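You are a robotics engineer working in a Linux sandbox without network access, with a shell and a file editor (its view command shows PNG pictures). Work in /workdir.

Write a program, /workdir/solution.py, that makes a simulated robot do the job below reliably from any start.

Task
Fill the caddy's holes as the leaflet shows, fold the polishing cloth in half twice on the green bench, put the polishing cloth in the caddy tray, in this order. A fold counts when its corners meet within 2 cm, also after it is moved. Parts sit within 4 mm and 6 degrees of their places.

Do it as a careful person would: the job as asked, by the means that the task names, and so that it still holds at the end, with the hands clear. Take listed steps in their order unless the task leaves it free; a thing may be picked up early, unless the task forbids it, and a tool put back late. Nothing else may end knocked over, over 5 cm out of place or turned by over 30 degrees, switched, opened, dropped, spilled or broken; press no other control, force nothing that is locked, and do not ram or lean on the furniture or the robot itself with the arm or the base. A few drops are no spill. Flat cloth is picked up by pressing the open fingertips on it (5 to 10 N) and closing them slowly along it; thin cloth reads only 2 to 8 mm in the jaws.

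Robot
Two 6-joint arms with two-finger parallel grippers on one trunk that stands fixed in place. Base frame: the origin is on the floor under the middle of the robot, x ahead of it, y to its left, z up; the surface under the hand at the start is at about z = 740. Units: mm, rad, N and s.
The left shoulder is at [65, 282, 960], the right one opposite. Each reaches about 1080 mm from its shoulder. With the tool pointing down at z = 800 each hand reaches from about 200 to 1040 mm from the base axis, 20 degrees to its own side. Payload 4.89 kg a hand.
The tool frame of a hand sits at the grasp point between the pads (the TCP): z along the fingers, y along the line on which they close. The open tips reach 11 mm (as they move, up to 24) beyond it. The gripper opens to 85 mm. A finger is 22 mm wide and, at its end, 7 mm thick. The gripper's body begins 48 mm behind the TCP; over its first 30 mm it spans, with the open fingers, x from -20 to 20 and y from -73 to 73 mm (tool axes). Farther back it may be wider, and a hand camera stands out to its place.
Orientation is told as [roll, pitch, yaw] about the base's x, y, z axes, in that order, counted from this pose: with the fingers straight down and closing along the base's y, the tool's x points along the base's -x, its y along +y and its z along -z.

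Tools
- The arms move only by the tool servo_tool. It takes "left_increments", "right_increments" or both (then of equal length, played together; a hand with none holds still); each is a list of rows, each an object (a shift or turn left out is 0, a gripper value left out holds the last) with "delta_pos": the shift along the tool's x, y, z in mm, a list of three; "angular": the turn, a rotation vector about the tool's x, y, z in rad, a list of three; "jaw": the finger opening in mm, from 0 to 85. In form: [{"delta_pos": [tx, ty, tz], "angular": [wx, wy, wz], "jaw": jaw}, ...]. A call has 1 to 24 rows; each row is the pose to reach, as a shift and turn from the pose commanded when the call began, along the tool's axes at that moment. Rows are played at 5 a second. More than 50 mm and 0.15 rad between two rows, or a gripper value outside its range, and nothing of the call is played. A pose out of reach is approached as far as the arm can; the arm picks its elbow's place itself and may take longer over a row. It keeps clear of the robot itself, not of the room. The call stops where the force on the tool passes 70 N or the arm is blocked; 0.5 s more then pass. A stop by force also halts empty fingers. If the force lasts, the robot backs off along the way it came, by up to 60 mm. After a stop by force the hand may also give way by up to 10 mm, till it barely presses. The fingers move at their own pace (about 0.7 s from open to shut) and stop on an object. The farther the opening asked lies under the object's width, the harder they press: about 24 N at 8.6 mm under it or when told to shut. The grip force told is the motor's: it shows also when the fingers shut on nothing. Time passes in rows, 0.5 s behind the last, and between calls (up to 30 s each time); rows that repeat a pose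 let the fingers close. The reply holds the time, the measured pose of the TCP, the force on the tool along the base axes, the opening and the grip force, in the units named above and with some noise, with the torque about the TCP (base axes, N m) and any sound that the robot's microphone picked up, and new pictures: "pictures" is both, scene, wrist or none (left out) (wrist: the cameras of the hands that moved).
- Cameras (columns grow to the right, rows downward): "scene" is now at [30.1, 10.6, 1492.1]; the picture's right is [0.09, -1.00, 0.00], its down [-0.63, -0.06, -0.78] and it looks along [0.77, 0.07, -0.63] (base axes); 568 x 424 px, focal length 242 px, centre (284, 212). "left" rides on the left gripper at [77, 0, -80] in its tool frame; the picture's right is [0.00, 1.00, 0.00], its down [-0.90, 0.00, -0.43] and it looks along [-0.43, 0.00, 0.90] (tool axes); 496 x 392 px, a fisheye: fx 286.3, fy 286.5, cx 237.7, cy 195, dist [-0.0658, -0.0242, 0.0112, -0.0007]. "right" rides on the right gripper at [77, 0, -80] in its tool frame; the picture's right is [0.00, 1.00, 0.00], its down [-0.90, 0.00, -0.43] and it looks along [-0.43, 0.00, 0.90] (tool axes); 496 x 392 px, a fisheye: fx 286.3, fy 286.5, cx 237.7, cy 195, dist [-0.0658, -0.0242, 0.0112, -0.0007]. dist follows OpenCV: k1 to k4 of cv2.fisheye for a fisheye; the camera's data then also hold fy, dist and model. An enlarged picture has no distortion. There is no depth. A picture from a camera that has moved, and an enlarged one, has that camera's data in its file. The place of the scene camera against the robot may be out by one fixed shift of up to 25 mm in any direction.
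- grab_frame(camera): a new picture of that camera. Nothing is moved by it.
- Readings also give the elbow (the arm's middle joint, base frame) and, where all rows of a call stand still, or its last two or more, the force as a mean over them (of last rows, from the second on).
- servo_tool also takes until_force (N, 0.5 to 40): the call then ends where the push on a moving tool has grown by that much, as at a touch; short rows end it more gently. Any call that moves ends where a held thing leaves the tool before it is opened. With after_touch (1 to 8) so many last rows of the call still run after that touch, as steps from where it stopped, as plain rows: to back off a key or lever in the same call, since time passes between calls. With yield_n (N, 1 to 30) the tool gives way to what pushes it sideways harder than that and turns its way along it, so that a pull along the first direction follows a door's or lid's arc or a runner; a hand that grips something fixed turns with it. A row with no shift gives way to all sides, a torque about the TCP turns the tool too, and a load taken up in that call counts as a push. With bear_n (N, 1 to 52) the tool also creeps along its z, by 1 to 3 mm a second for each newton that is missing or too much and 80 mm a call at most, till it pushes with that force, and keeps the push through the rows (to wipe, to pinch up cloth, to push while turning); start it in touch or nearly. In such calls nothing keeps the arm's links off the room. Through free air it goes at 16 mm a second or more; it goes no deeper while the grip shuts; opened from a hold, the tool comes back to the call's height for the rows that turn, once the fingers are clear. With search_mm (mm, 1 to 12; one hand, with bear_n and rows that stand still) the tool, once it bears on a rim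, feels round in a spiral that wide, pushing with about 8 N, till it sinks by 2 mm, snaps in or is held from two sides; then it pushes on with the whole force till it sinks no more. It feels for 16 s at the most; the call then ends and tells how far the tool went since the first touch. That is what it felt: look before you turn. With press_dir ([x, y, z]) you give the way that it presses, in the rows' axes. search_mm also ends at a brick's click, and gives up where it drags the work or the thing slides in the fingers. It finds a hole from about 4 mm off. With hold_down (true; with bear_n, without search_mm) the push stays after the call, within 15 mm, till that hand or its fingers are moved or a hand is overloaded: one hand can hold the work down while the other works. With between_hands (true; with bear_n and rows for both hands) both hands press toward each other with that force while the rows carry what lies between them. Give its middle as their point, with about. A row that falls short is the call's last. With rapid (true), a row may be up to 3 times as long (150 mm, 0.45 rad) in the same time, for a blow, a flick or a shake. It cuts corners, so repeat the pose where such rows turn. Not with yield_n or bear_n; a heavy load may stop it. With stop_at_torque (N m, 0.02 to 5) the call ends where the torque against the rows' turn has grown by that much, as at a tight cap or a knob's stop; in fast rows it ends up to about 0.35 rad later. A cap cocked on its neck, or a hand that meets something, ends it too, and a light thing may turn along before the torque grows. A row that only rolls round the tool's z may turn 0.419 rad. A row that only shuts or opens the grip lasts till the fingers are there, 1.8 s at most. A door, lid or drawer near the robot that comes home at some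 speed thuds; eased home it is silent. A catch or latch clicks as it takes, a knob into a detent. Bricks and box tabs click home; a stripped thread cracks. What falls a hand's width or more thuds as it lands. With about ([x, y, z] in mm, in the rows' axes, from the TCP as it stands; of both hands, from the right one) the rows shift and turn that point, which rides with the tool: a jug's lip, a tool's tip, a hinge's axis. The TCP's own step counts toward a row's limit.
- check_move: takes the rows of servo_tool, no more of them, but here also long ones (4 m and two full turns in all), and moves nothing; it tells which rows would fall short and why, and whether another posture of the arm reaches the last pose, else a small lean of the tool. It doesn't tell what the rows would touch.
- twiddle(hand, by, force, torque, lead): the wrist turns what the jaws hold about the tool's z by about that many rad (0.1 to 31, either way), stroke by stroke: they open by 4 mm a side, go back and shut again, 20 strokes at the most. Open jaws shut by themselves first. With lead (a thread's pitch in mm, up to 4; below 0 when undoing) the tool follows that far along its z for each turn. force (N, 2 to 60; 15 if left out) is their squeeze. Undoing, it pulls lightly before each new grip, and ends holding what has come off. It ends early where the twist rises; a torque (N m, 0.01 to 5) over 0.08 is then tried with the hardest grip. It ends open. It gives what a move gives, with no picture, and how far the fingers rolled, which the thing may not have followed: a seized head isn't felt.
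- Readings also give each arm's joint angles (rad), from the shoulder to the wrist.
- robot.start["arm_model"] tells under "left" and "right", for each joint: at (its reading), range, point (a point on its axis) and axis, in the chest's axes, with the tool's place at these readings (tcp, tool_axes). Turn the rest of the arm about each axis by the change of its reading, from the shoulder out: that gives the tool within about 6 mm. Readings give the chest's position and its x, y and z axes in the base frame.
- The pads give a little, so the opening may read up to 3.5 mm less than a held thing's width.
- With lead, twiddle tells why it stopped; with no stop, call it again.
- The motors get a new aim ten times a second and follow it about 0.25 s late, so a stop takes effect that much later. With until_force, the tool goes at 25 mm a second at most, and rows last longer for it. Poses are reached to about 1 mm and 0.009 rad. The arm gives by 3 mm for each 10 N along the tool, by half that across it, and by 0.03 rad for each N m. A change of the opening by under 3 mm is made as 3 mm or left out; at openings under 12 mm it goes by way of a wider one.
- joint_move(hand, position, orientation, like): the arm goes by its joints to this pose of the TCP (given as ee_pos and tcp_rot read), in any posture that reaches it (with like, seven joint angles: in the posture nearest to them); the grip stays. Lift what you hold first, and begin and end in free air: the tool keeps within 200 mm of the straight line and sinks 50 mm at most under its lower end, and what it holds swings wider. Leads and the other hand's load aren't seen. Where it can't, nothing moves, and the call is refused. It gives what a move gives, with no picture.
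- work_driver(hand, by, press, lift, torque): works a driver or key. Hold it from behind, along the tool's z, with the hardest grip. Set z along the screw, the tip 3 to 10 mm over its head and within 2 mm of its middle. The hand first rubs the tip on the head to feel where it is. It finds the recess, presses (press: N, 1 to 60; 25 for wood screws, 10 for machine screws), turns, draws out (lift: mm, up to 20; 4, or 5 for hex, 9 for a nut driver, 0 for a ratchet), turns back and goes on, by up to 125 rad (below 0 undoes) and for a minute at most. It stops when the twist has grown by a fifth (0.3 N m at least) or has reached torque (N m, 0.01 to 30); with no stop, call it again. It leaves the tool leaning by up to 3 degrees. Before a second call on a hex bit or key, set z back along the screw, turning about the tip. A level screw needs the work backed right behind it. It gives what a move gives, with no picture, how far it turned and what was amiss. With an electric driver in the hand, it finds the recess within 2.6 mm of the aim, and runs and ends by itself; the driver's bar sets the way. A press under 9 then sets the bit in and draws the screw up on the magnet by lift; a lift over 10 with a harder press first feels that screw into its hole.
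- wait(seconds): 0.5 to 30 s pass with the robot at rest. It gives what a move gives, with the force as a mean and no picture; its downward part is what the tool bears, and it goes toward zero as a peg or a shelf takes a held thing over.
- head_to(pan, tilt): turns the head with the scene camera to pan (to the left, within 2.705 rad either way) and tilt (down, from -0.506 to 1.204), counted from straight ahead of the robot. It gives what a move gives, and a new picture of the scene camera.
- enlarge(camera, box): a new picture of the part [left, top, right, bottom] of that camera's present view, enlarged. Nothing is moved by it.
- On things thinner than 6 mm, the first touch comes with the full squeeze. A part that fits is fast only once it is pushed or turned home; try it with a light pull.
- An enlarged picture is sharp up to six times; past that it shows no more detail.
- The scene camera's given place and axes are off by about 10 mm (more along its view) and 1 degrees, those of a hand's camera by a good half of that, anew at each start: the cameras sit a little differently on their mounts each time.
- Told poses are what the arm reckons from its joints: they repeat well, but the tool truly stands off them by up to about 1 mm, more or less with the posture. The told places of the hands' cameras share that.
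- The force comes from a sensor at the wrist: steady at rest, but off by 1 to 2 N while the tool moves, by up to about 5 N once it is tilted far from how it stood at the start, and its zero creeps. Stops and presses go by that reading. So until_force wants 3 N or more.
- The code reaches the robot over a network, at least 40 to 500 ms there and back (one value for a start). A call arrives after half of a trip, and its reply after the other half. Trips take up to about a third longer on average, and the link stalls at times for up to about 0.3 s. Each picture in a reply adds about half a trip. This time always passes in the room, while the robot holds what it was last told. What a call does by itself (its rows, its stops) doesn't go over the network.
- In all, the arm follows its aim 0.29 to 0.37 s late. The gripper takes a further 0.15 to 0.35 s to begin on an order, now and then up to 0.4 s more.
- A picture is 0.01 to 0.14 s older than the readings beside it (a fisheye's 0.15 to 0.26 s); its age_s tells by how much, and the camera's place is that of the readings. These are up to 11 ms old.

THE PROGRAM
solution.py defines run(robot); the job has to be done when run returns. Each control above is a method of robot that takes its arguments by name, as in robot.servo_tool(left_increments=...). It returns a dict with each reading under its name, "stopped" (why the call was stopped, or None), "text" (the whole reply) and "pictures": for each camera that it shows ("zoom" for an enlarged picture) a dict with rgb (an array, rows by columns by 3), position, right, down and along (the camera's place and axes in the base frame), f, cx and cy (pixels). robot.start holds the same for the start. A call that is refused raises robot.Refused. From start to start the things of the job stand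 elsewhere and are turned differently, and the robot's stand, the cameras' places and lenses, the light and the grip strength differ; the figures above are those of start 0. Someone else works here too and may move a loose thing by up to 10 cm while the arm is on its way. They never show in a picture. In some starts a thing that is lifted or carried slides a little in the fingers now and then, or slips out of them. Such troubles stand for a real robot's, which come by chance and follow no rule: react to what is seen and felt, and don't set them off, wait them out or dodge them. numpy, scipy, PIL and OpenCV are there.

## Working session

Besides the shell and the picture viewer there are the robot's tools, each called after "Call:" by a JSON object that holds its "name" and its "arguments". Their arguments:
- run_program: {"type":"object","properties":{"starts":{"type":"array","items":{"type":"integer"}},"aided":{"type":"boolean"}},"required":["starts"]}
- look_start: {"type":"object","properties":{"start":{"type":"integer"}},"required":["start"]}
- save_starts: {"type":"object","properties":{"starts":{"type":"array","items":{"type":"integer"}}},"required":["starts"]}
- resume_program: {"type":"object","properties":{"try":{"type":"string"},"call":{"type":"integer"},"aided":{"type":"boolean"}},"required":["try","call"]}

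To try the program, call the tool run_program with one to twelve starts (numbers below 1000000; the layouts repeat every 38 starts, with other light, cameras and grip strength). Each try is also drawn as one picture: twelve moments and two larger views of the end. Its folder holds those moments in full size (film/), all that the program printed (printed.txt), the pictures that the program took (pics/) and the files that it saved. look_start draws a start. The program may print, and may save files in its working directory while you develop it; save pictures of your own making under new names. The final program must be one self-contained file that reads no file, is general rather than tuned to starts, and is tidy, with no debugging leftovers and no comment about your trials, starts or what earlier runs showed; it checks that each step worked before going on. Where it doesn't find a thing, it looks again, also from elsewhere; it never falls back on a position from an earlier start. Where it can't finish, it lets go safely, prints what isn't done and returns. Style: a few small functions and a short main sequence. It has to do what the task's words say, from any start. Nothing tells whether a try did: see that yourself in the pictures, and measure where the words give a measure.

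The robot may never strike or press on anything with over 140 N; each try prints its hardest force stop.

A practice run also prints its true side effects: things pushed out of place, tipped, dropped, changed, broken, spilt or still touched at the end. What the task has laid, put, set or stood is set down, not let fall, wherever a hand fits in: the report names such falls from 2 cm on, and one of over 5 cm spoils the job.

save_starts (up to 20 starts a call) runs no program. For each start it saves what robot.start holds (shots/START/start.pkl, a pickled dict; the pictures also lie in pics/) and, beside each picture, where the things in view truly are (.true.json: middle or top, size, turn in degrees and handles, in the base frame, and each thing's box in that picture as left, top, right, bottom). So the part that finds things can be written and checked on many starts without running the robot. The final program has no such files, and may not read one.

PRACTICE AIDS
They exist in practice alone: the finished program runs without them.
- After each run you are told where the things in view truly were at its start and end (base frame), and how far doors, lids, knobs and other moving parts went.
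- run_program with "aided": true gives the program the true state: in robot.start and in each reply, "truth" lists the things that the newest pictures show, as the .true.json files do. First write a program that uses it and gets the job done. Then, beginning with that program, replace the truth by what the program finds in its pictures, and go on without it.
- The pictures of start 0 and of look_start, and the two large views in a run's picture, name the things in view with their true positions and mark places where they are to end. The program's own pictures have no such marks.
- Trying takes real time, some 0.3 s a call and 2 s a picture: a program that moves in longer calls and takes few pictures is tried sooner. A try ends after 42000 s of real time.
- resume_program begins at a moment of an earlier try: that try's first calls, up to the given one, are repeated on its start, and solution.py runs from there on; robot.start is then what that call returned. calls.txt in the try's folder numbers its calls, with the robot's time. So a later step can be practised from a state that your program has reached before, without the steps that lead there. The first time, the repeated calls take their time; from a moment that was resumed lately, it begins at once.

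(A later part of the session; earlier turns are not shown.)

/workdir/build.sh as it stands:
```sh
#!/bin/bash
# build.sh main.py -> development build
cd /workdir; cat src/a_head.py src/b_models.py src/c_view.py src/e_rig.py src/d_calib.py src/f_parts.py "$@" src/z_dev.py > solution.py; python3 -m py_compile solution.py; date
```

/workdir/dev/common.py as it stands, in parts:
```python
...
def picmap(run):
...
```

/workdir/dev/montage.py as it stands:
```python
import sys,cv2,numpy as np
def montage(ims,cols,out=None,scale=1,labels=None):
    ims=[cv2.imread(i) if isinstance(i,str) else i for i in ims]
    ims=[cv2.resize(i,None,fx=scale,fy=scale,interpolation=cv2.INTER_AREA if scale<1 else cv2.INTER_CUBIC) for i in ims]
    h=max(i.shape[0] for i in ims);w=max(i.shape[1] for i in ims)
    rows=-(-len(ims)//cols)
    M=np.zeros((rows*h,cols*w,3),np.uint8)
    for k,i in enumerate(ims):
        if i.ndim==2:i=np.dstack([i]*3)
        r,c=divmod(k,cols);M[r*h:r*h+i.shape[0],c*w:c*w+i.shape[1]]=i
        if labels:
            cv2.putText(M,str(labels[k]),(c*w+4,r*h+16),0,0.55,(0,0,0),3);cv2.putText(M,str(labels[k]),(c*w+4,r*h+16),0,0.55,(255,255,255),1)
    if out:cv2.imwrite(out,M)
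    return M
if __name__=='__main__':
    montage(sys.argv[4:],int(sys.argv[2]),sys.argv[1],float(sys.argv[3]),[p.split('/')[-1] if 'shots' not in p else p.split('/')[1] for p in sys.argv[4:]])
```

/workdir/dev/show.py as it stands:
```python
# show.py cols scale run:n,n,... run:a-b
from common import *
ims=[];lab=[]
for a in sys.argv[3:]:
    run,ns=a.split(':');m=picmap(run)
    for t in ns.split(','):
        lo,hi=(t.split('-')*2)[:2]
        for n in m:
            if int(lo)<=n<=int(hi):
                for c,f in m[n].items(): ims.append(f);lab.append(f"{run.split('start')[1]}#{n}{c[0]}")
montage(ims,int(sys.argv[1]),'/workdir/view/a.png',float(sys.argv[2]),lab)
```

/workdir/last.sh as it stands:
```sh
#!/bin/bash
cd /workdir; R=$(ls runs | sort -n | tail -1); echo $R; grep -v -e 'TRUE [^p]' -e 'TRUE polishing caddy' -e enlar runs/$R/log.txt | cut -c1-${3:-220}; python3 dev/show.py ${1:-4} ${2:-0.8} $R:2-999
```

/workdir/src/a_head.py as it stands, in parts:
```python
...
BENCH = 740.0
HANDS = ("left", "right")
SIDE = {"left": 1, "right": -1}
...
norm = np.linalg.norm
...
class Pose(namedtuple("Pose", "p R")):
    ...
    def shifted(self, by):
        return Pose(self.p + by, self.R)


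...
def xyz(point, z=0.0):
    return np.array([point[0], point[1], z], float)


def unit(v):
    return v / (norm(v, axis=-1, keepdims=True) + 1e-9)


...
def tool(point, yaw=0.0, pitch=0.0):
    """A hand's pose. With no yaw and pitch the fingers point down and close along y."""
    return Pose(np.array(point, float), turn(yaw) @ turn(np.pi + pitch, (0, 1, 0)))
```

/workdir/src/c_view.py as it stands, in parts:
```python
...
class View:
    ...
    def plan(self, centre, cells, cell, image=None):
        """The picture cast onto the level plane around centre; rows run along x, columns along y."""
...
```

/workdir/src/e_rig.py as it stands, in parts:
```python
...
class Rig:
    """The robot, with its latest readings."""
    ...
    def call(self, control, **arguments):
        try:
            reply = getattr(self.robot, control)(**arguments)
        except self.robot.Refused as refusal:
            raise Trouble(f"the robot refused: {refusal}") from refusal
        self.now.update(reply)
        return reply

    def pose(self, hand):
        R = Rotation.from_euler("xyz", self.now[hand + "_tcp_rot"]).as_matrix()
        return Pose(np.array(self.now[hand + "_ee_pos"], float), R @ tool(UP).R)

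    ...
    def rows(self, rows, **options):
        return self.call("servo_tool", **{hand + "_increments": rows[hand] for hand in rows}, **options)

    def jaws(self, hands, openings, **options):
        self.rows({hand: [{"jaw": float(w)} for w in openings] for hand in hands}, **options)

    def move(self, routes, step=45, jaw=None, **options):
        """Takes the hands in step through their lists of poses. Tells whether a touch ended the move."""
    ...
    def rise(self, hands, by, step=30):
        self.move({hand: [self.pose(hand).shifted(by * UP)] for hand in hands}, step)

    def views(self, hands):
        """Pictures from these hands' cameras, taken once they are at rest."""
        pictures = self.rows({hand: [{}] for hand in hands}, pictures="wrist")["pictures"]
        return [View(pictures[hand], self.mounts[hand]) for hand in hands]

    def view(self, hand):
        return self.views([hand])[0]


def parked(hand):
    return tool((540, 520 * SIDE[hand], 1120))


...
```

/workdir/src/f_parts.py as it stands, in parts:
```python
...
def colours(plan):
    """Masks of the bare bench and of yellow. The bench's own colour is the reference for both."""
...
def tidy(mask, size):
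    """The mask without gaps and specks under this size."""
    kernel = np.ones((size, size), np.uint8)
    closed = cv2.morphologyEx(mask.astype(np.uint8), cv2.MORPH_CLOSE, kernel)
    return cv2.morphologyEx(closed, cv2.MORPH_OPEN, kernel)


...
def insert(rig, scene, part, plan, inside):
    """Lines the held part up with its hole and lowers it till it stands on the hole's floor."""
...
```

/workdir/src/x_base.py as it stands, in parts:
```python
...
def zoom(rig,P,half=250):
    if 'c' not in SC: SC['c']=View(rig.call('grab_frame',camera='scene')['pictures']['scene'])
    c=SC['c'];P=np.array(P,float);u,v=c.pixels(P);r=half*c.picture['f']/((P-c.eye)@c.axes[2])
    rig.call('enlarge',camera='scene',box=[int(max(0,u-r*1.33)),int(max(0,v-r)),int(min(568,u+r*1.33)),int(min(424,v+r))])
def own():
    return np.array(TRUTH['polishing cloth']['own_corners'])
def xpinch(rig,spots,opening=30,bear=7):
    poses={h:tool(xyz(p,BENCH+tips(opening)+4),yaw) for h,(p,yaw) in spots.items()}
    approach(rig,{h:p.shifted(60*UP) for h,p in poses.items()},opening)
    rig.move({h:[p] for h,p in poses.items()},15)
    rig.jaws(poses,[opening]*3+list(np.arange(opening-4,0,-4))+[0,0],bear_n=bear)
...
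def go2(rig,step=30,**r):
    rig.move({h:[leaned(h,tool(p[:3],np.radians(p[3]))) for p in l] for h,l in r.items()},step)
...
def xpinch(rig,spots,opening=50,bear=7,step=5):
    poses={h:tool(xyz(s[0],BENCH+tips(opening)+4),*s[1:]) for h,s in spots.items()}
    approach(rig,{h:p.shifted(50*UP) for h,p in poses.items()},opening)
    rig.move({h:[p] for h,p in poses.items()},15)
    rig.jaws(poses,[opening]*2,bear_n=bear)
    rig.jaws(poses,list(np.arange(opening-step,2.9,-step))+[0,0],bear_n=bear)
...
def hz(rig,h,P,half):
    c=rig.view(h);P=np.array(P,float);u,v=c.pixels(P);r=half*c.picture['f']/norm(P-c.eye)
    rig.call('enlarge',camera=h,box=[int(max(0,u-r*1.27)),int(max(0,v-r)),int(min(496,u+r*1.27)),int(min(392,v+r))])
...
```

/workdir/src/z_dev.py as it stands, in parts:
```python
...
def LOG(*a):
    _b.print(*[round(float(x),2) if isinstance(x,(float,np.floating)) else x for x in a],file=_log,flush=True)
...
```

```bash
cd /workdir && ./last.sh 3 0.9 190 | tail -4; python3 dev/show.py 3 0.7 016_start1:7-99
```

```text
      TRUE polishing cloth [[678, 158, 955], [643, 157, 1225], [643, 106, 943], [617, 204, 830]] 0.16 1225.0
      TRUE polishing cloth [[677, 153, 954], [643, 157, 1225], [638, 104, 943], [622, 209, 830]] 0.16 1225.0
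      TRUE polishing cloth [[674, 149, 954], [643, 157, 1225], [630, 104, 944], [621, 210, 830]] 0.16 1225.0
      TRUE polishing cloth [[675, 151, 954], [643, 157, 1225], [633, 105, 943], [617, 207, 830]] 0.16 1225.0
```

View /workdir/view/a.png

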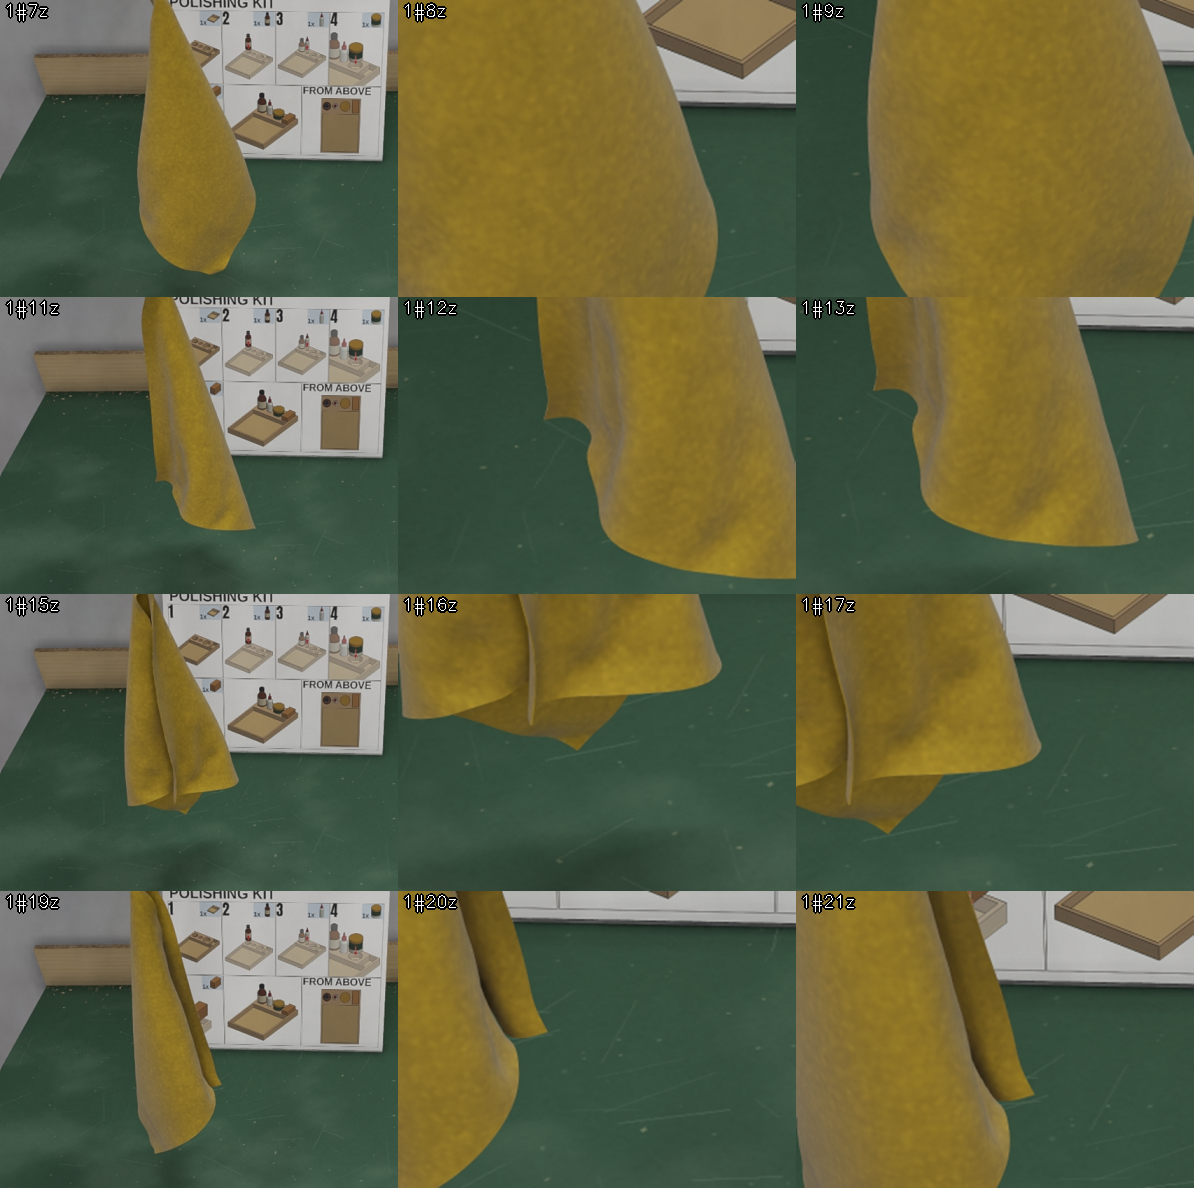

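```bash
cd /workdir && cat >> src/x_base.py <<'E'
def top(rig,c=(760,200),h='left'):
    o='right' if h=='left' else 'left'
    rig.move({h:[tool((c[0]+50,c[1],1150),0,0.19)],o:[parked(o)]},jaw=85)
    v=rig.view(h);cen=xyz(c,BENCH+2)
    m=tidy(colours(v.plan(cen,350,1.0))[1],3)
    cs=max(cv2.findContours(m,cv2.RETR_EXTERNAL,cv2.CHAIN_APPROX_NONE)[0],key=cv2.contourArea)
    LOG('area',cv2.contourArea(cs)/90000)
    return cs[:,0,::-1]-350+cen[:2]
def taut(rig,limit=1.0):
    f0=None
    for _ in range(30):
        a,b=rig.pose('left'),rig.pose('right');u=unit(a.p-b.p)
        rig.move({'left':[a.shifted(3*u)]*3,'right':[b.shifted(-3*u)]*3})
        f=(np.array(rig.now['right_wrist_force'])-rig.now['left_wrist_force'])@u/2
        f0=f if f0 is None else f0
        if f-f0>limit: break
    d=norm(rig.pose('left').p-rig.pose('right').p);LOG('taut',d);return d
E
cat > src/x1.py <<'E'
def run(robot):
    rig=Rig(robot);rig.call('wait',seconds=0.5)
    for it in range(2):
        O=top(rig)
        a=O[(O@(-1,1)).argmax()];b=O[(O@(-1,-1)).argmax()]
        def spot(c):
            return c+18*unit(O[norm(O-c,axis=1)<40].mean(0)-c)
        LOG(a,b,spot(a),spot(b))
        xpinch(rig,{'left':(spot(a),-np.pi/2),'right':(spot(b),np.pi/2)},46)
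        rig.views(HANDS)
        d=norm(spot(a)-spot(b))
        go2(rig,left=[(680,200+d/2,900,-90),(620,200+d/2,1100,-90)],right=[(680,200-d/2,900,90),(620,200-d/2,1100,90)],step=40)
        d=taut(rig)-8
        zoom(rig,[600,200,950],220)
        go2(rig,**{h:[(x,200+s*d/2,z,-90*s) for x,z in ((560,1070),(620,1040),(830,800),(860,770))] for h,s in SIDE.items()},step=25)
        zoom(rig,[720,200,760],220)
        rig.jaws(HANDS,[15,30,46]);rig.rise(HANDS,80)
    top(rig)
E
./build.sh src/x_base.py src/x1.py
```

```text
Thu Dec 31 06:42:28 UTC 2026
```

Call:
{"name": "resume_program", "arguments": {"try": "014_start1", "call": 152, "aided": true}}

```text
start 1: the program ran to its end; ended at 459 s after 33 calls; force stops 0; side effects: none; picture: runs/017_start1/film.png
truly, at the start (base frame, mm): polishing caddy middle [732.0, -385.0, 754.0], turned -54.0 degrees; shellac bottle middle [827.0, -121.0, 798.0], turned 151.0 degrees; oil dropper middle [768.0, 4.0, 791.0], turned 133.0 degrees; beeswax jar middle [903.0, 161.0, 767.0], turned -93.0 degrees; cork block middle [791.0, 176.0, 762.0], turned 156.0 degrees; polishing cloth middle [660.0, 210.0, 758.0], its own corners [[662.0, 303.0, 741.0], [723.0, 209.0, 743.0], [606.0, 122.0, 741.0], [660.0, 145.0, 785.0]], 19% lying open; green bench top [878.0, -20.0, 740.0], turned -90.0 degrees; caddy tray top [700.0, -408.0, 746.0], turned -54.0 degrees
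truly, at the end (base frame, mm): polishing caddy middle [733.0, -385.0, 754.0], turned -54.0 degrees; shellac bottle middle [775.0, -258.0, 804.0], turned 142.0 degrees; oil dropper middle [803.0, -296.0, 797.0], turned 78.0 degrees; beeswax jar middle [834.0, -341.0, 773.0], turned -133.0 degrees; cork block middle [869.0, -389.0, 768.0], turned 125.0 degrees; polishing cloth middle [762.0, 196.0, 744.0], its own corners [[666.0, 342.0, 741.0], [858.0, 336.0, 762.0], [865.0, 60.0, 770.0], [652.0, 72.0, 745.0]], 74% lying open; green bench top [878.0, -20.0, 740.0], turned -90.0 degrees; caddy tray top [701.0, -408.0, 746.0], turned -54.0 degrees; leaflet middle [1075.0, 47.0, 873.0], turned -93.0 degrees
real 244
```

```bash
cd /workdir && ./last.sh 4 0.7 190 | grep -v 'L3 .*R3' | uniq | cut -c1-170
```

```text
017_start1
      TRUE polishing cloth [[648, 337, 741], [865, 328, 758], [865, 71, 756], [685, 148, 741]] 0.51 771.0
  #1 wait t=383.0/1 {'seconds': 0.5}
  #2 servo t=384.9/2 L4 [789.6 200.6 1143.2] [0 9 0] F[-0.7 -0.6 -0.1] w85.1 g0 R4 [539.8 -519.9 1119.9] [-1  0  0] F[0.6 -0.2 0.3] w85.1 g0  left hand out of reach, appr
  #3 servo t=386.0/4 L1 [789.6 200.6 1143.1] [0 9 0] F[-0.6 -0.2 -0.4] w85.1 g0 {'pictures': 'wrist'}
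area 0.48
[656. 337.] [682. 117.] [667.  322.7] [695.2 129.3]
  #4 servo t=391.6/9 L18 [665.5 320.9 814.2] [  0   0 -90] F[-0.1 -0.2 0.3] w46.4 g0 R18 [694.9 129.5 816.6] [ 0  0 90] F[-0.1 -0.3 -0.5] w46.4 g0 
  #5 servo t=393.4/12 L4 [666.8 322.7 763.9] [  0   0 -90] F[-0.2 -0.1 0.2] w46.4 g0 R4 [695.3 129.4 763.8] [ 0  0 90] F[0.1 0.5 -0.1] w46.4 g0 
      TRUE polishing cloth [[645, 336, 742], [864, 329, 758], [866, 70, 755], [685, 148, 741]] 0.51 770.0
  #6 servo t=401.0/50 L15 [667.7 322.7 765.5] [  0   0 -90] F[0.7 -0.5 5.9] w1.6 g32 R15 [695.5 129.8 765.9] [ 0  0 90] F[0.6 2.5 5.9] w3.2 g23 {'bear_n': 7}
      TRUE polishing cloth [[668, 333, 757], [836, 339, 760], [853, 67, 757], [695, 145, 741]] 0.48 771.0
  #7 servo t=402.0/58 L1 [667.7 322.7 765.5] [  0   0 -90] F[0.7 -0.6 5.9] w1.6 g32 R1 [695.5 129.8 765.9] [ 0  0 90] F[0.8 2.5 5.9] w3.2 g23 {'pictures': 'wrist'}
  #8 servo t=405.1/76 L10 [619.2 298.5 1095.9] [  0   0 -90] F[0.0 -0.6 -0.7] w1.6 g32 R10 [619.7 102.8 1095.8] [ 0  0 90] F[0.6 -0.7 0.2] w2.9 g22 
      TRUE polishing cloth [[619, 309, 1088], [621, 322, 846], [644, 64, 820], [620, 118, 1070]] 0.1 1098.0
      TRUE polishing cloth [[619, 311, 1089], [622, 322, 845], [632, 60, 819], [620, 116, 1071]] 0.11 1099.0
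      TRUE polishing cloth [[619, 313, 1088], [620, 322, 845], [627, 60, 818], [620, 114, 1070]] 0.1 1098.0
taut 205.1
  #11 grab_ t=None/95 {'camera': 'scene'} taken
      TRUE polishing cloth [[619, 313, 1088], [619, 322, 845], [626, 61, 818], [620, 114, 1070]] 0.1 1098.0
      TRUE polishing cloth [[619, 313, 1088], [620, 322, 845], [625, 61, 818], [620, 114, 1070]] 0.1 1098.0
  #13 servo t=413.6/125 L21 [860.9 300.2 770.8] [  0   0 -90] F[-0.7 -2.0 1.0] w1.6 g32 R21 [859.9 97.2 771.1] [-11  -5  90] F[-0.4 1.8 2.1] w3.2 g22 
      TRUE polishing cloth [[861, 310, 763], [675, 320, 744], [662, 39, 756], [864, 115, 747]] 0.65 773.0
      TRUE polishing cloth [[839, 301, 754], [678, 320, 744], [657, 41, 756], [842, 110, 754]] 0.64 774.0
      TRUE polishing cloth [[835, 299, 754], [678, 320, 744], [657, 41, 756], [840, 109, 753]] 0.64 774.0
  #17 servo t=422.4/147 L17 [816.7 214.9 1105.3] [  0   9 -13] F[-0.4 -1.1 -0.3] w85.1 g0 R17 [576.0 -445.5 1090.2] [-1 -1 10] F[0.2 0.1 -0.4] w84.8 g0  left hand out of 
  #18 servo t=423.4/148 L1 [816.5 215.1 1105.2] [  0   9 -13] F[0.0 -0.5 -0.4] w85.1 g0 {'pictures': 'wrist'}
area 0.61
[681. 323.] [660.  45.] [691.5 308.4] [674.8  55.3]
  #19 servo t=427.6/151 L15 [691.7 308.8 813.5] [  0   0 -90] F[0.0 -0.2 0.4] w46.4 g0 R15 [674.8 54.7 811.7] [ 0  0 90] F[0.5 -0.4 -0.5] w46.1 g0 
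  #20 servo t=429.2/154 L4 [691.9 308.5 764.4] [  0   0 -90] F[-0.1 -0.3 0.4] w46.4 g0 R4 [675.3 54.7 764.4] [ 0  0 90] F[0.5 -0.7 0.3] w46.1 g0 
      TRUE polishing cloth [[835, 299, 754], [680, 320, 750], [657, 41, 755], [840, 109, 753]] 0.64 774.0
  #21 servo t=433.9/171 L15 [692.4 308.5 765.3] [  1   0 -90] F[0.1 -0.4 5.9] w1.9 g32 R15 [675.9 55.0 765.5] [ 0  0 90] F[1.7 -0.5 7.4] w1.9 g32 {'bear_n': 7}
      TRUE polishing cloth [[797, 287, 744], [692, 308, 765], [676, 43, 760], [824, 106, 753]] 0.59 774.0
  #22 servo t=434.9/177 L1 [692.4 308.4 765.3] [  1   0 -90] F[0.5 -0.4 6.3] w1.9 g32 R1 [676.0 55.0 765.5] [ 0  0 90] F[1.9 -0.7 7.4] w1.9 g32 {'pictures': 'wrist'}
  #23 servo t=437.9/190 L10 [620.9 326.0 1097.2] [  0   0 -90] F[-0.2 -0.6 -0.8] w1.9 g32 R10 [620.9 72.5 1096.8] [ 0  0 90] F[0.4 0.4 -0.4] w1.9 g32 
      TRUE polishing cloth [[643, 336, 831], [621, 326, 1097], [621, 60, 1092], [646, 67, 840]] 0.12 1097.0
      TRUE polishing cloth [[626, 336, 830], [621, 328, 1097], [621, 57, 1091], [629, 67, 838]] 0.1 1097.0
      TRUE polishing cloth [[633, 337, 830], [621, 331, 1097], [621, 54, 1091], [631, 68, 838]] 0.08 1097.0
      TRUE polishing cloth [[635, 336, 830], [621, 333, 1097], [621, 52, 1091], [628, 68, 838]] 0.08 1097.0
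taut 269.7
  #28 servo t=447.7/229 L21 [860.1 332.3 769.9] [  0   0 -90] F[-0.6 -1.2 0.4] w1.9 g32 R21 [860.1 66.5 770.2] [-6 -3 90] F[-0.2 1.1 0.6] w1.9 g32 
      TRUE polishing cloth [[664, 342, 741], [860, 332, 770], [860, 54, 764], [651, 72, 743]] 0.75 770.0
      TRUE polishing cloth [[666, 342, 741], [858, 336, 762], [864, 60, 770], [652, 72, 745]] 0.74 770.0
      TRUE polishing cloth [[666, 342, 741], [858, 336, 762], [865, 60, 770], [652, 72, 745]] 0.74 770.0
  #32 servo t=456.6/242 L17 [815.0 218.1 1108.6] [  0   9 -12] F[-0.3 -0.3 -0.4] w85.1 g0 R17 [575.7 -450.0 1088.3] [-1  0 11] F[0.1 0.3 0.8] w85.1 g0  left hand out of r
  #33 servo t=458.5/244 L1 [814.6 218.0 1109.7] [  0   9 -12] F[-0.3 -0.6 -0.3] w85.1 g0 {'pictures': 'wrist'}
area 0.72
```

View /workdir/view/a.png

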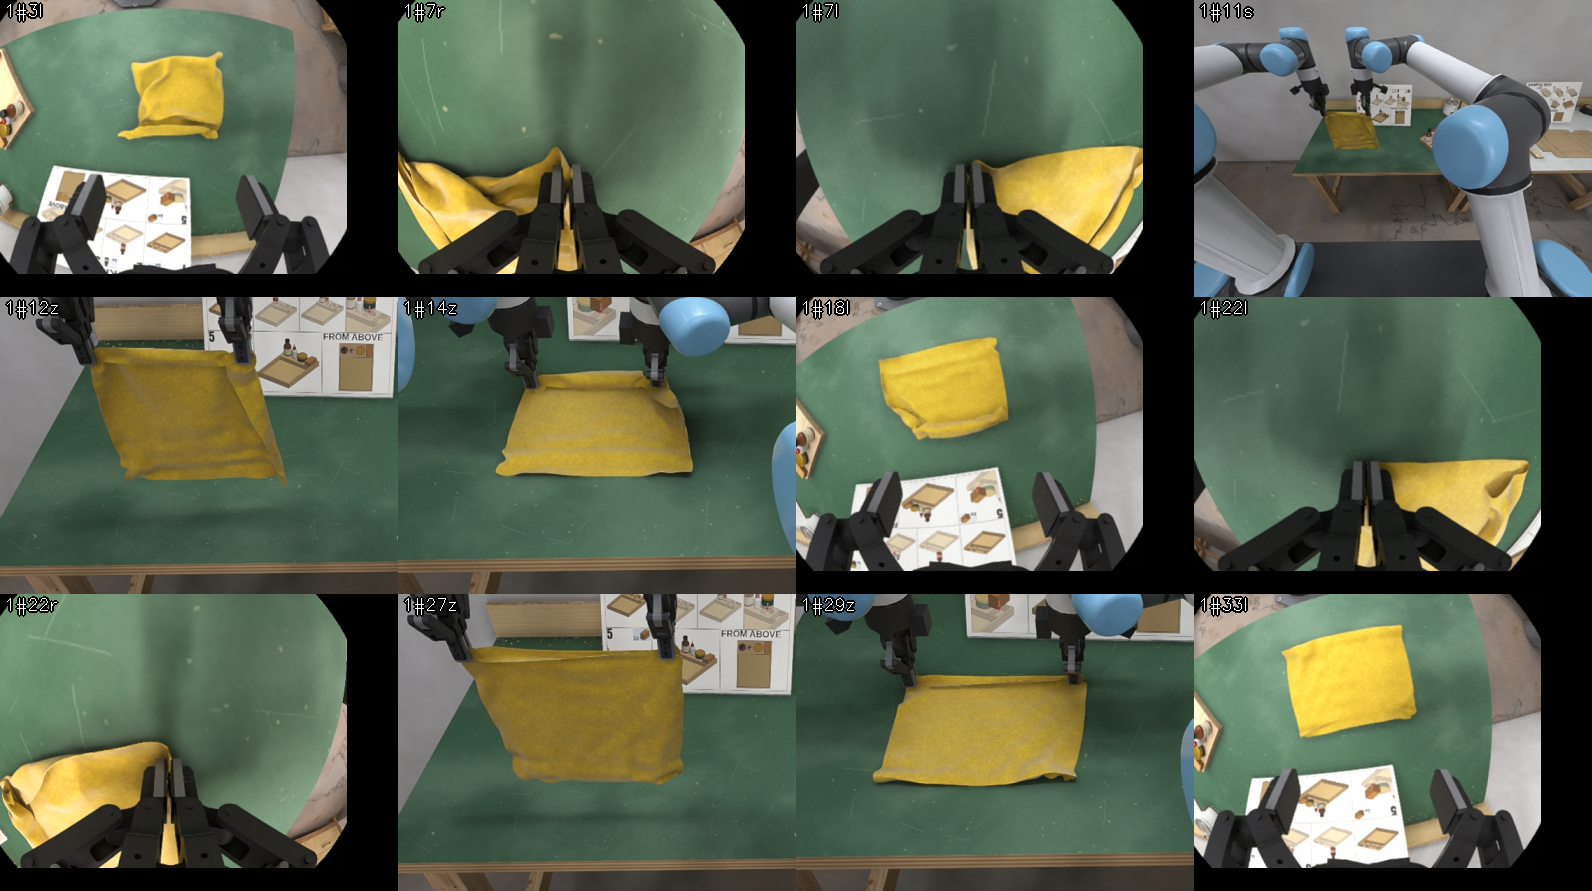

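```bash
cd /workdir && cat > src/x1.py <<'E'
def run(robot):
    rig=Rig(robot);rig.call('wait',seconds=0.5)
    C=own()
    zoom(rig,[750,200,745],170)
    for k in (0,3):
        for yaw in (0,-1.6):
            rig.move({'left':[tool(xyz(C[k],815),yaw,-0.4)],'right':[parked('right')]})
            hz(rig,'left',C[k]+(10,0,0),45)
    for k in (1,2):
        rig.move({'left':[tool(xyz(C[k],825),-1.2,-0.3)]})
        hz(rig,'left',C[k],45)
    rig.call('wait',seconds=10)
E
./build.sh src/x_base.py src/x1.py; tail -1 runs/017_start1/calls.txt
```

```text
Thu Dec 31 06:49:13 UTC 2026
185 458.5 s servo_tool
```

Call:
{"name": "resume_program", "arguments": {"try": "017_start1", "call": 184, "aided": true}}

```text
start 1: the program ran to its end; ended at 498 s after 22 calls; force stops 0; side effects: none; picture: runs/018_start1/film.png
truly, at the start (base frame, mm): polishing caddy middle [732.0, -385.0, 754.0], turned -54.0 degrees; shellac bottle middle [827.0, -121.0, 798.0], turned 151.0 degrees; oil dropper middle [768.0, 4.0, 791.0], turned 133.0 degrees; beeswax jar middle [903.0, 161.0, 767.0], turned -93.0 degrees; cork block middle [791.0, 176.0, 762.0], turned 156.0 degrees; polishing cloth middle [660.0, 210.0, 758.0], its own corners [[662.0, 303.0, 741.0], [723.0, 209.0, 743.0], [606.0, 122.0, 741.0], [660.0, 145.0, 785.0]], 19% lying open; green bench top [878.0, -20.0, 740.0], turned -90.0 degrees; caddy tray top [700.0, -408.0, 746.0], turned -54.0 degrees
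truly, at the end (base frame, mm): polishing caddy middle [733.0, -385.0, 754.0], turned -54.0 degrees; shellac bottle middle [775.0, -258.0, 804.0], turned 142.0 degrees; oil dropper middle [803.0, -296.0, 797.0], turned 78.0 degrees; beeswax jar middle [834.0, -341.0, 773.0], turned -133.0 degrees; cork block middle [869.0, -389.0, 768.0], turned 125.0 degrees; polishing cloth middle [762.0, 196.0, 744.0], its own corners [[666.0, 342.0, 741.0], [858.0, 336.0, 762.0], [865.0, 60.0, 770.0], [652.0, 72.0, 745.0]], 74% lying open; green bench top [878.0, -20.0, 740.0], turned -90.0 degrees; caddy tray top [701.0, -408.0, 746.0], turned -54.0 degrees; leaflet middle [1075.0, 47.0, 873.0], turned -93.0 degrees
real 35
```

```bash
cd /workdir && ./last.sh 4 0.7 190 | grep TRUE| uniq | cut -c1-170; python3 dev/montage.py 2>/dev/null; python3 - <<'E'
import sys;sys.path.insert(0,'/workdir/dev')
from common import *
m=picmap('018_start1');f=[v['zoom'] for v in m.values() if 'zoom' in v]
montage(f,3,'/workdir/view/a.png',1.0,[str(i) for i in range(len(f))])
E
```

```text
      TRUE polishing cloth [[666, 342, 741], [858, 336, 762], [865, 60, 770], [652, 72, 745]] 0.74 770.0
```

View /workdir/view/a.png

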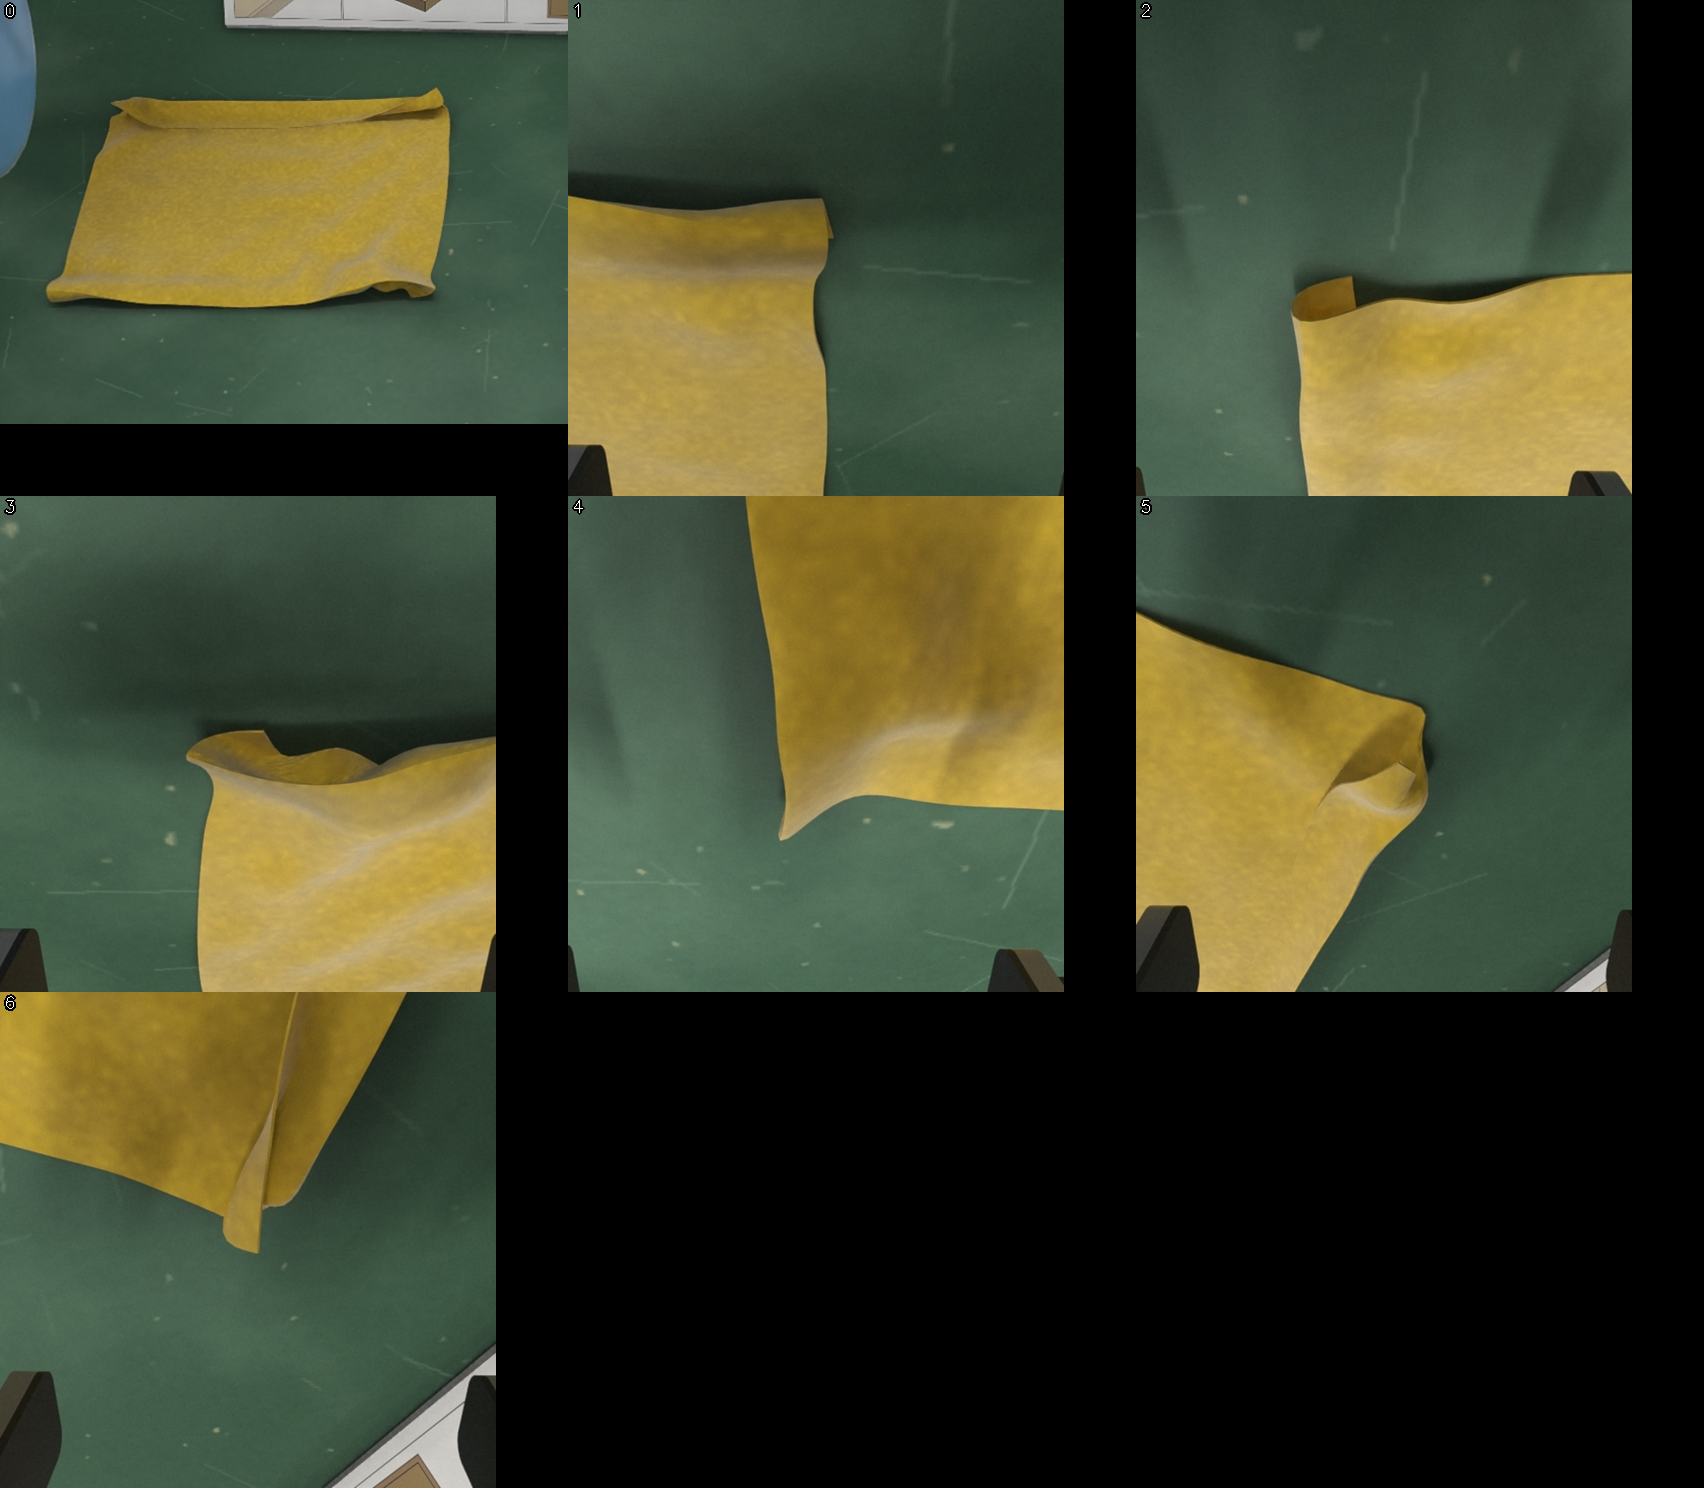

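```bash
cd /workdir && cat >> src/x_base.py <<'E'
def shake(rig,v,ks,hands=HANDS):
    rig.rows({h:[{'delta_pos':(k*np.array(v,float)@rig.pose(h).R).tolist()} for k in ks] for h in hands},rapid=True)
E
cat > src/x1.py <<'E'
def run(robot):
    rig=Rig(robot);rig.call('wait',seconds=0.5)
    C=own()
    xpinch(rig,{'left':((652,330),-np.pi/2),'right':((650,80),np.pi/2)},40)
    d=256
    go2(rig,left=[(680,200+d/2,900,-90),(620,200+d/2,1200,-90)],right=[(680,200-d/2,900,90),(620,200-d/2,1200,90)],step=40)
    for t in (0.5,4,12):
        rig.call('wait',seconds=t)
        zoom(rig,[620,200,1020],170)
    shake(rig,(0,0,-140),[1,1,0,0,1,1,0,0,0,0,0])
    zoom(rig,[620,200,1020],170)
    go2(rig,left=[(620,275,1200,-90)],right=[(620,125,1200,90)],step=40)
    zoom(rig,[620,200,1020],170)
    go2(rig,left=[(620,200+d/2,1200,-90)]*3,right=[(620,200-d/2,1200,90)]*3,step=40)
    zoom(rig,[620,200,1020],170)
E
./build.sh src/x_base.py src/x1.py
```

```text
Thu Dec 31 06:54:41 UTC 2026
```

Call:
{"name": "resume_program", "arguments": {"try": "017_start1", "call": 184, "aided": true}}

```text
start 1: the program ran to its end; ended at 505 s after 18 calls; force stops 0; side effects: pk cloth is still touched; picture: runs/019_start1/film.png
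truly, at the start (base frame, mm): polishing caddy middle [732.0, -385.0, 754.0], turned -54.0 degrees; shellac bottle middle [827.0, -121.0, 798.0], turned 151.0 degrees; oil dropper middle [768.0, 4.0, 791.0], turned 133.0 degrees; beeswax jar middle [903.0, 161.0, 767.0], turned -93.0 degrees; cork block middle [791.0, 176.0, 762.0], turned 156.0 degrees; polishing cloth middle [660.0, 210.0, 758.0], its own corners [[662.0, 303.0, 741.0], [723.0, 209.0, 743.0], [606.0, 122.0, 741.0], [660.0, 145.0, 785.0]], 19% lying open; green bench top [878.0, -20.0, 740.0], turned -90.0 degrees; caddy tray top [700.0, -408.0, 746.0], turned -54.0 degrees
truly, at the end (base frame, mm): polishing caddy middle [733.0, -385.0, 754.0], turned -54.0 degrees; shellac bottle middle [775.0, -258.0, 804.0], turned 142.0 degrees; oil dropper middle [803.0, -296.0, 797.0], turned 78.0 degrees; beeswax jar middle [834.0, -341.0, 773.0], turned -133.0 degrees; cork block middle [869.0, -389.0, 768.0], turned 125.0 degrees; polishing cloth middle [623.0, 194.0, 1066.0], its own corners [[619.0, 340.0, 1162.0], [630.0, 339.0, 933.0], [610.0, 54.0, 931.0], [620.0, 71.0, 1185.0]], 8% lying open; green bench top [878.0, -20.0, 740.0], turned -90.0 degrees; caddy tray top [701.0, -408.0, 746.0], turned -54.0 degrees
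real 181
```

```bash
cd /workdir && ./last.sh 3 0.9 190 | uniq | cut -c1-170; python3 dev/show.py 3 0.9 019_start1:8-99
```

```text
019_start1
      TRUE polishing cloth [[666, 342, 741], [858, 336, 762], [865, 60, 770], [652, 72, 745]] 0.74 770.0
  #1 wait t=457.7/1 {'seconds': 0.5}
  #2 servo t=462.5/4 L15 [651.9 329.2 815.8] [  0   0 -90] F[-0.6 -0.3 0.0] w39.7 g0 R15 [652.6 78.2 814.0] [ 0  0 90] F[-0.1 0.6 -0.5] w40.0 g0 
  #3 servo t=465.1/10 L4 [652.7 329.9 764.7] [  0   0 -90] F[-0.2 -0.5 0.6] w39.7 g0 R4 [649.6 80.7 764.7] [ 0  0 90] F[0.3 -0.1 0.2] w40.0 g0 
      TRUE polishing cloth [[666, 342, 741], [858, 336, 762], [865, 60, 770], [647, 83, 744]] 0.75 770.0
  #4 servo t=474.0/58 L14 [652.6 329.5 765.6] [  0   0 -90] F[0.0 -0.4 6.0] w4.5 g5 R14 [649.7 81.1 765.6] [ 0  0 90] F[1.2 1.0 7.5] w4.8 g4 {'bear_n': 7}
      TRUE polishing cloth [[658, 345, 740], [847, 336, 762], [846, 60, 770], [649, 80, 751]] 0.72 770.0
  #5 servo t=477.2/72 L12 [623.1 328.5 1196.4] [  0   0 -90] F[0.0 -0.5 -0.1] w1.9 g32 R12 [621.3 71.9 1196.3] [ 0  0 90] F[0.0 0.2 -0.3] w2.6 g32 
      TRUE polishing cloth [[623, 340, 1158], [625, 339, 930], [604, 53, 927], [621, 71, 1182]] 0.09 1187.0
  #6 wait t=478.4/77 {'seconds': 0.5}
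      TRUE polishing cloth [[623, 340, 1159], [630, 340, 930], [622, 53, 926], [621, 71, 1182]] 0.08 1187.0
  #7 grab_ t=None/79 {'camera': 'scene'} taken
      TRUE polishing cloth [[623, 340, 1159], [633, 340, 930], [623, 53, 926], [621, 71, 1182]] 0.08 1187.0
      TRUE polishing cloth [[623, 340, 1159], [630, 340, 930], [622, 53, 926], [621, 71, 1182]] 0.08 1187.0
  #9 wait t=483.6/97 {'seconds': 4}
  #11 wait t=496.6/145 {'seconds': 12}
  #13 servo t=500.4/162 L11 [622.9 328.2 1197.0] [  0   0 -90] F[-0.6 -0.3 -0.7] w1.9 g32 R11 [622.5 72.2 1196.2] [ 0  0 90] F[-0.2 -0.1 -0.6] w2.6 g32 {'rapid': True}
      TRUE polishing cloth [[623, 340, 1159], [631, 340, 930], [621, 53, 926], [622, 71, 1182]] 0.08 1187.0
      TRUE polishing cloth [[623, 340, 1159], [631, 340, 930], [622, 53, 926], [622, 71, 1182]] 0.08 1187.0
  #15 servo t=502.3/171 L2 [620.2 274.8 1200.2] [  0   0 -90] F[-0.2 0.0 -0.3] w1.9 g31 R2 [619.2 124.5 1200.1] [-4 -3 90] F[0.2 -0.1 0.3] w2.6 g32 
      TRUE polishing cloth [[621, 287, 1162], [653, 313, 938], [677, 89, 942], [620, 124, 1185]] 0.15 1191.0
      TRUE polishing cloth [[621, 287, 1162], [654, 310, 938], [688, 108, 940], [620, 124, 1185]] 0.15 1191.0
  #17 servo t=504.2/180 L4 [619.7 328.2 1200.0] [  0   0 -90] F[-0.5 -1.0 0.0] w1.9 g32 R4 [620.6 72.2 1200.0] [ 0  0 90] F[0.2 0.2 0.2] w2.6 g32 
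      TRUE polishing cloth [[619, 340, 1162], [627, 339, 933], [620, 53, 930], [620, 71, 1185]] 0.08 1191.0
      TRUE polishing cloth [[619, 340, 1162], [628, 339, 933], [615, 53, 930], [620, 71, 1185]] 0.08 1191.0
```

View /workdir/view/a.png

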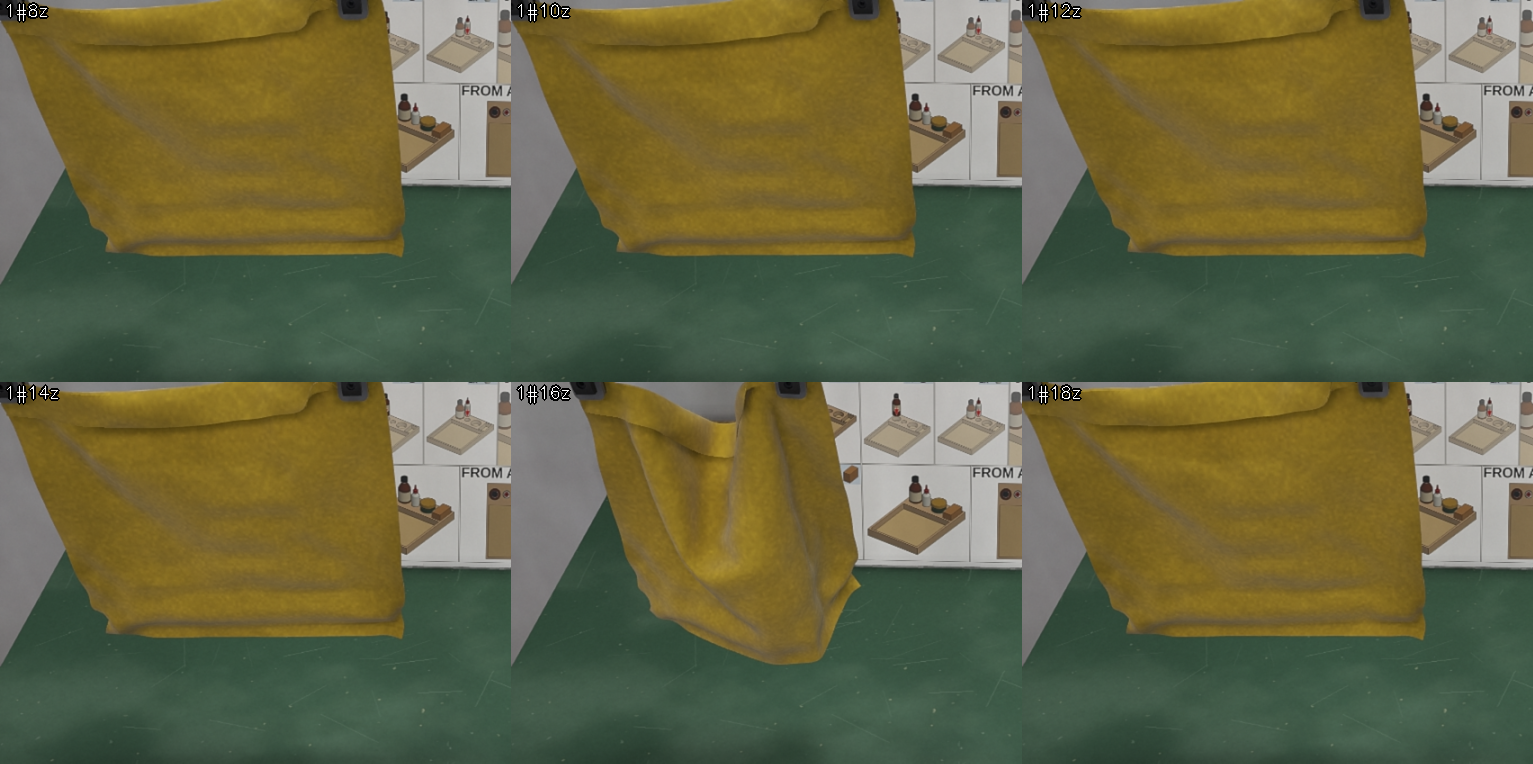

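```bash
cd /workdir && cat > src/x1.py <<'E'
def run(robot):
    rig=Rig(robot);rig.call('wait',seconds=0.5)
    rig.move({'right':[tool((700,130,830),np.pi/2),tool((700,130,768),np.pi/2)],'left':[tool((800,315,830),-np.pi/2),tool((800,315,768),-np.pi/2)]},jaw=0)
    rig.rows({'right':[{}]*4},bear_n=12,hold_down=True)
    R=rig.pose('left').R
    rig.rows({'left':[{}]*3+[{'delta_pos':(np.array([8*k,1*k,0])@R).tolist()} for k in range(1,19)]},bear_n=2)
    zoom(rig,[750,200,745],170)
    rig.rise(['left'],60)
    rig.move({'left':[tool((710,310,830),-np.pi/2),tool((710,310,768),-np.pi/2)]})
    rig.rows({'left':[{}]*3+[{'delta_pos':(np.array([-8*k,2*k,0])@R).tolist()} for k in range(1,14)]},bear_n=2)
    rig.rise(HANDS,80)
    zoom(rig,[750,200,745],170)
    C=own()
    for k in (0,1):
        rig.move({'left':[tool(xyz(C[k],825),-1.2,-0.3)],'right':[parked('right')]},jaw=85)
        hz(rig,'left',C[k],60)
E
./build.sh src/x_base.py src/x1.py
```

```text
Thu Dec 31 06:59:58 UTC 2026
```

Call:
{"name": "resume_program", "arguments": {"try": "017_start1", "call": 184, "aided": true}}

```text
start 1: the program ran to its end; ended at 489 s after 17 calls; force stops 0; side effects: none; picture: runs/020_start1/film.png
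truly, at the start (base frame, mm): polishing caddy middle [732.0, -385.0, 754.0], turned -54.0 degrees; shellac bottle middle [827.0, -121.0, 798.0], turned 151.0 degrees; oil dropper middle [768.0, 4.0, 791.0], turned 133.0 degrees; beeswax jar middle [903.0, 161.0, 767.0], turned -93.0 degrees; cork block middle [791.0, 176.0, 762.0], turned 156.0 degrees; polishing cloth middle [660.0, 210.0, 758.0], its own corners [[662.0, 303.0, 741.0], [723.0, 209.0, 743.0], [606.0, 122.0, 741.0], [660.0, 145.0, 785.0]], 19% lying open; green bench top [878.0, -20.0, 740.0], turned -90.0 degrees; caddy tray top [700.0, -408.0, 746.0], turned -54.0 degrees
truly, at the end (base frame, mm): polishing caddy middle [733.0, -385.0, 754.0], turned -54.0 degrees; shellac bottle middle [775.0, -258.0, 804.0], turned 142.0 degrees; oil dropper middle [803.0, -296.0, 797.0], turned 78.0 degrees; beeswax jar middle [834.0, -341.0, 773.0], turned -133.0 degrees; cork block middle [869.0, -389.0, 768.0], turned 125.0 degrees; polishing cloth middle [739.0, 205.0, 744.0], its own corners [[595.0, 326.0, 741.0], [822.0, 362.0, 760.0], [890.0, 103.0, 756.0], [659.0, 75.0, 742.0]], 71% lying open; green bench top [878.0, -20.0, 740.0], turned -90.0 degrees; caddy tray top [701.0, -408.0, 746.0], turned -54.0 degrees; leaflet middle [1075.0, 47.0, 873.0], turned -93.0 degrees
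real 67
```

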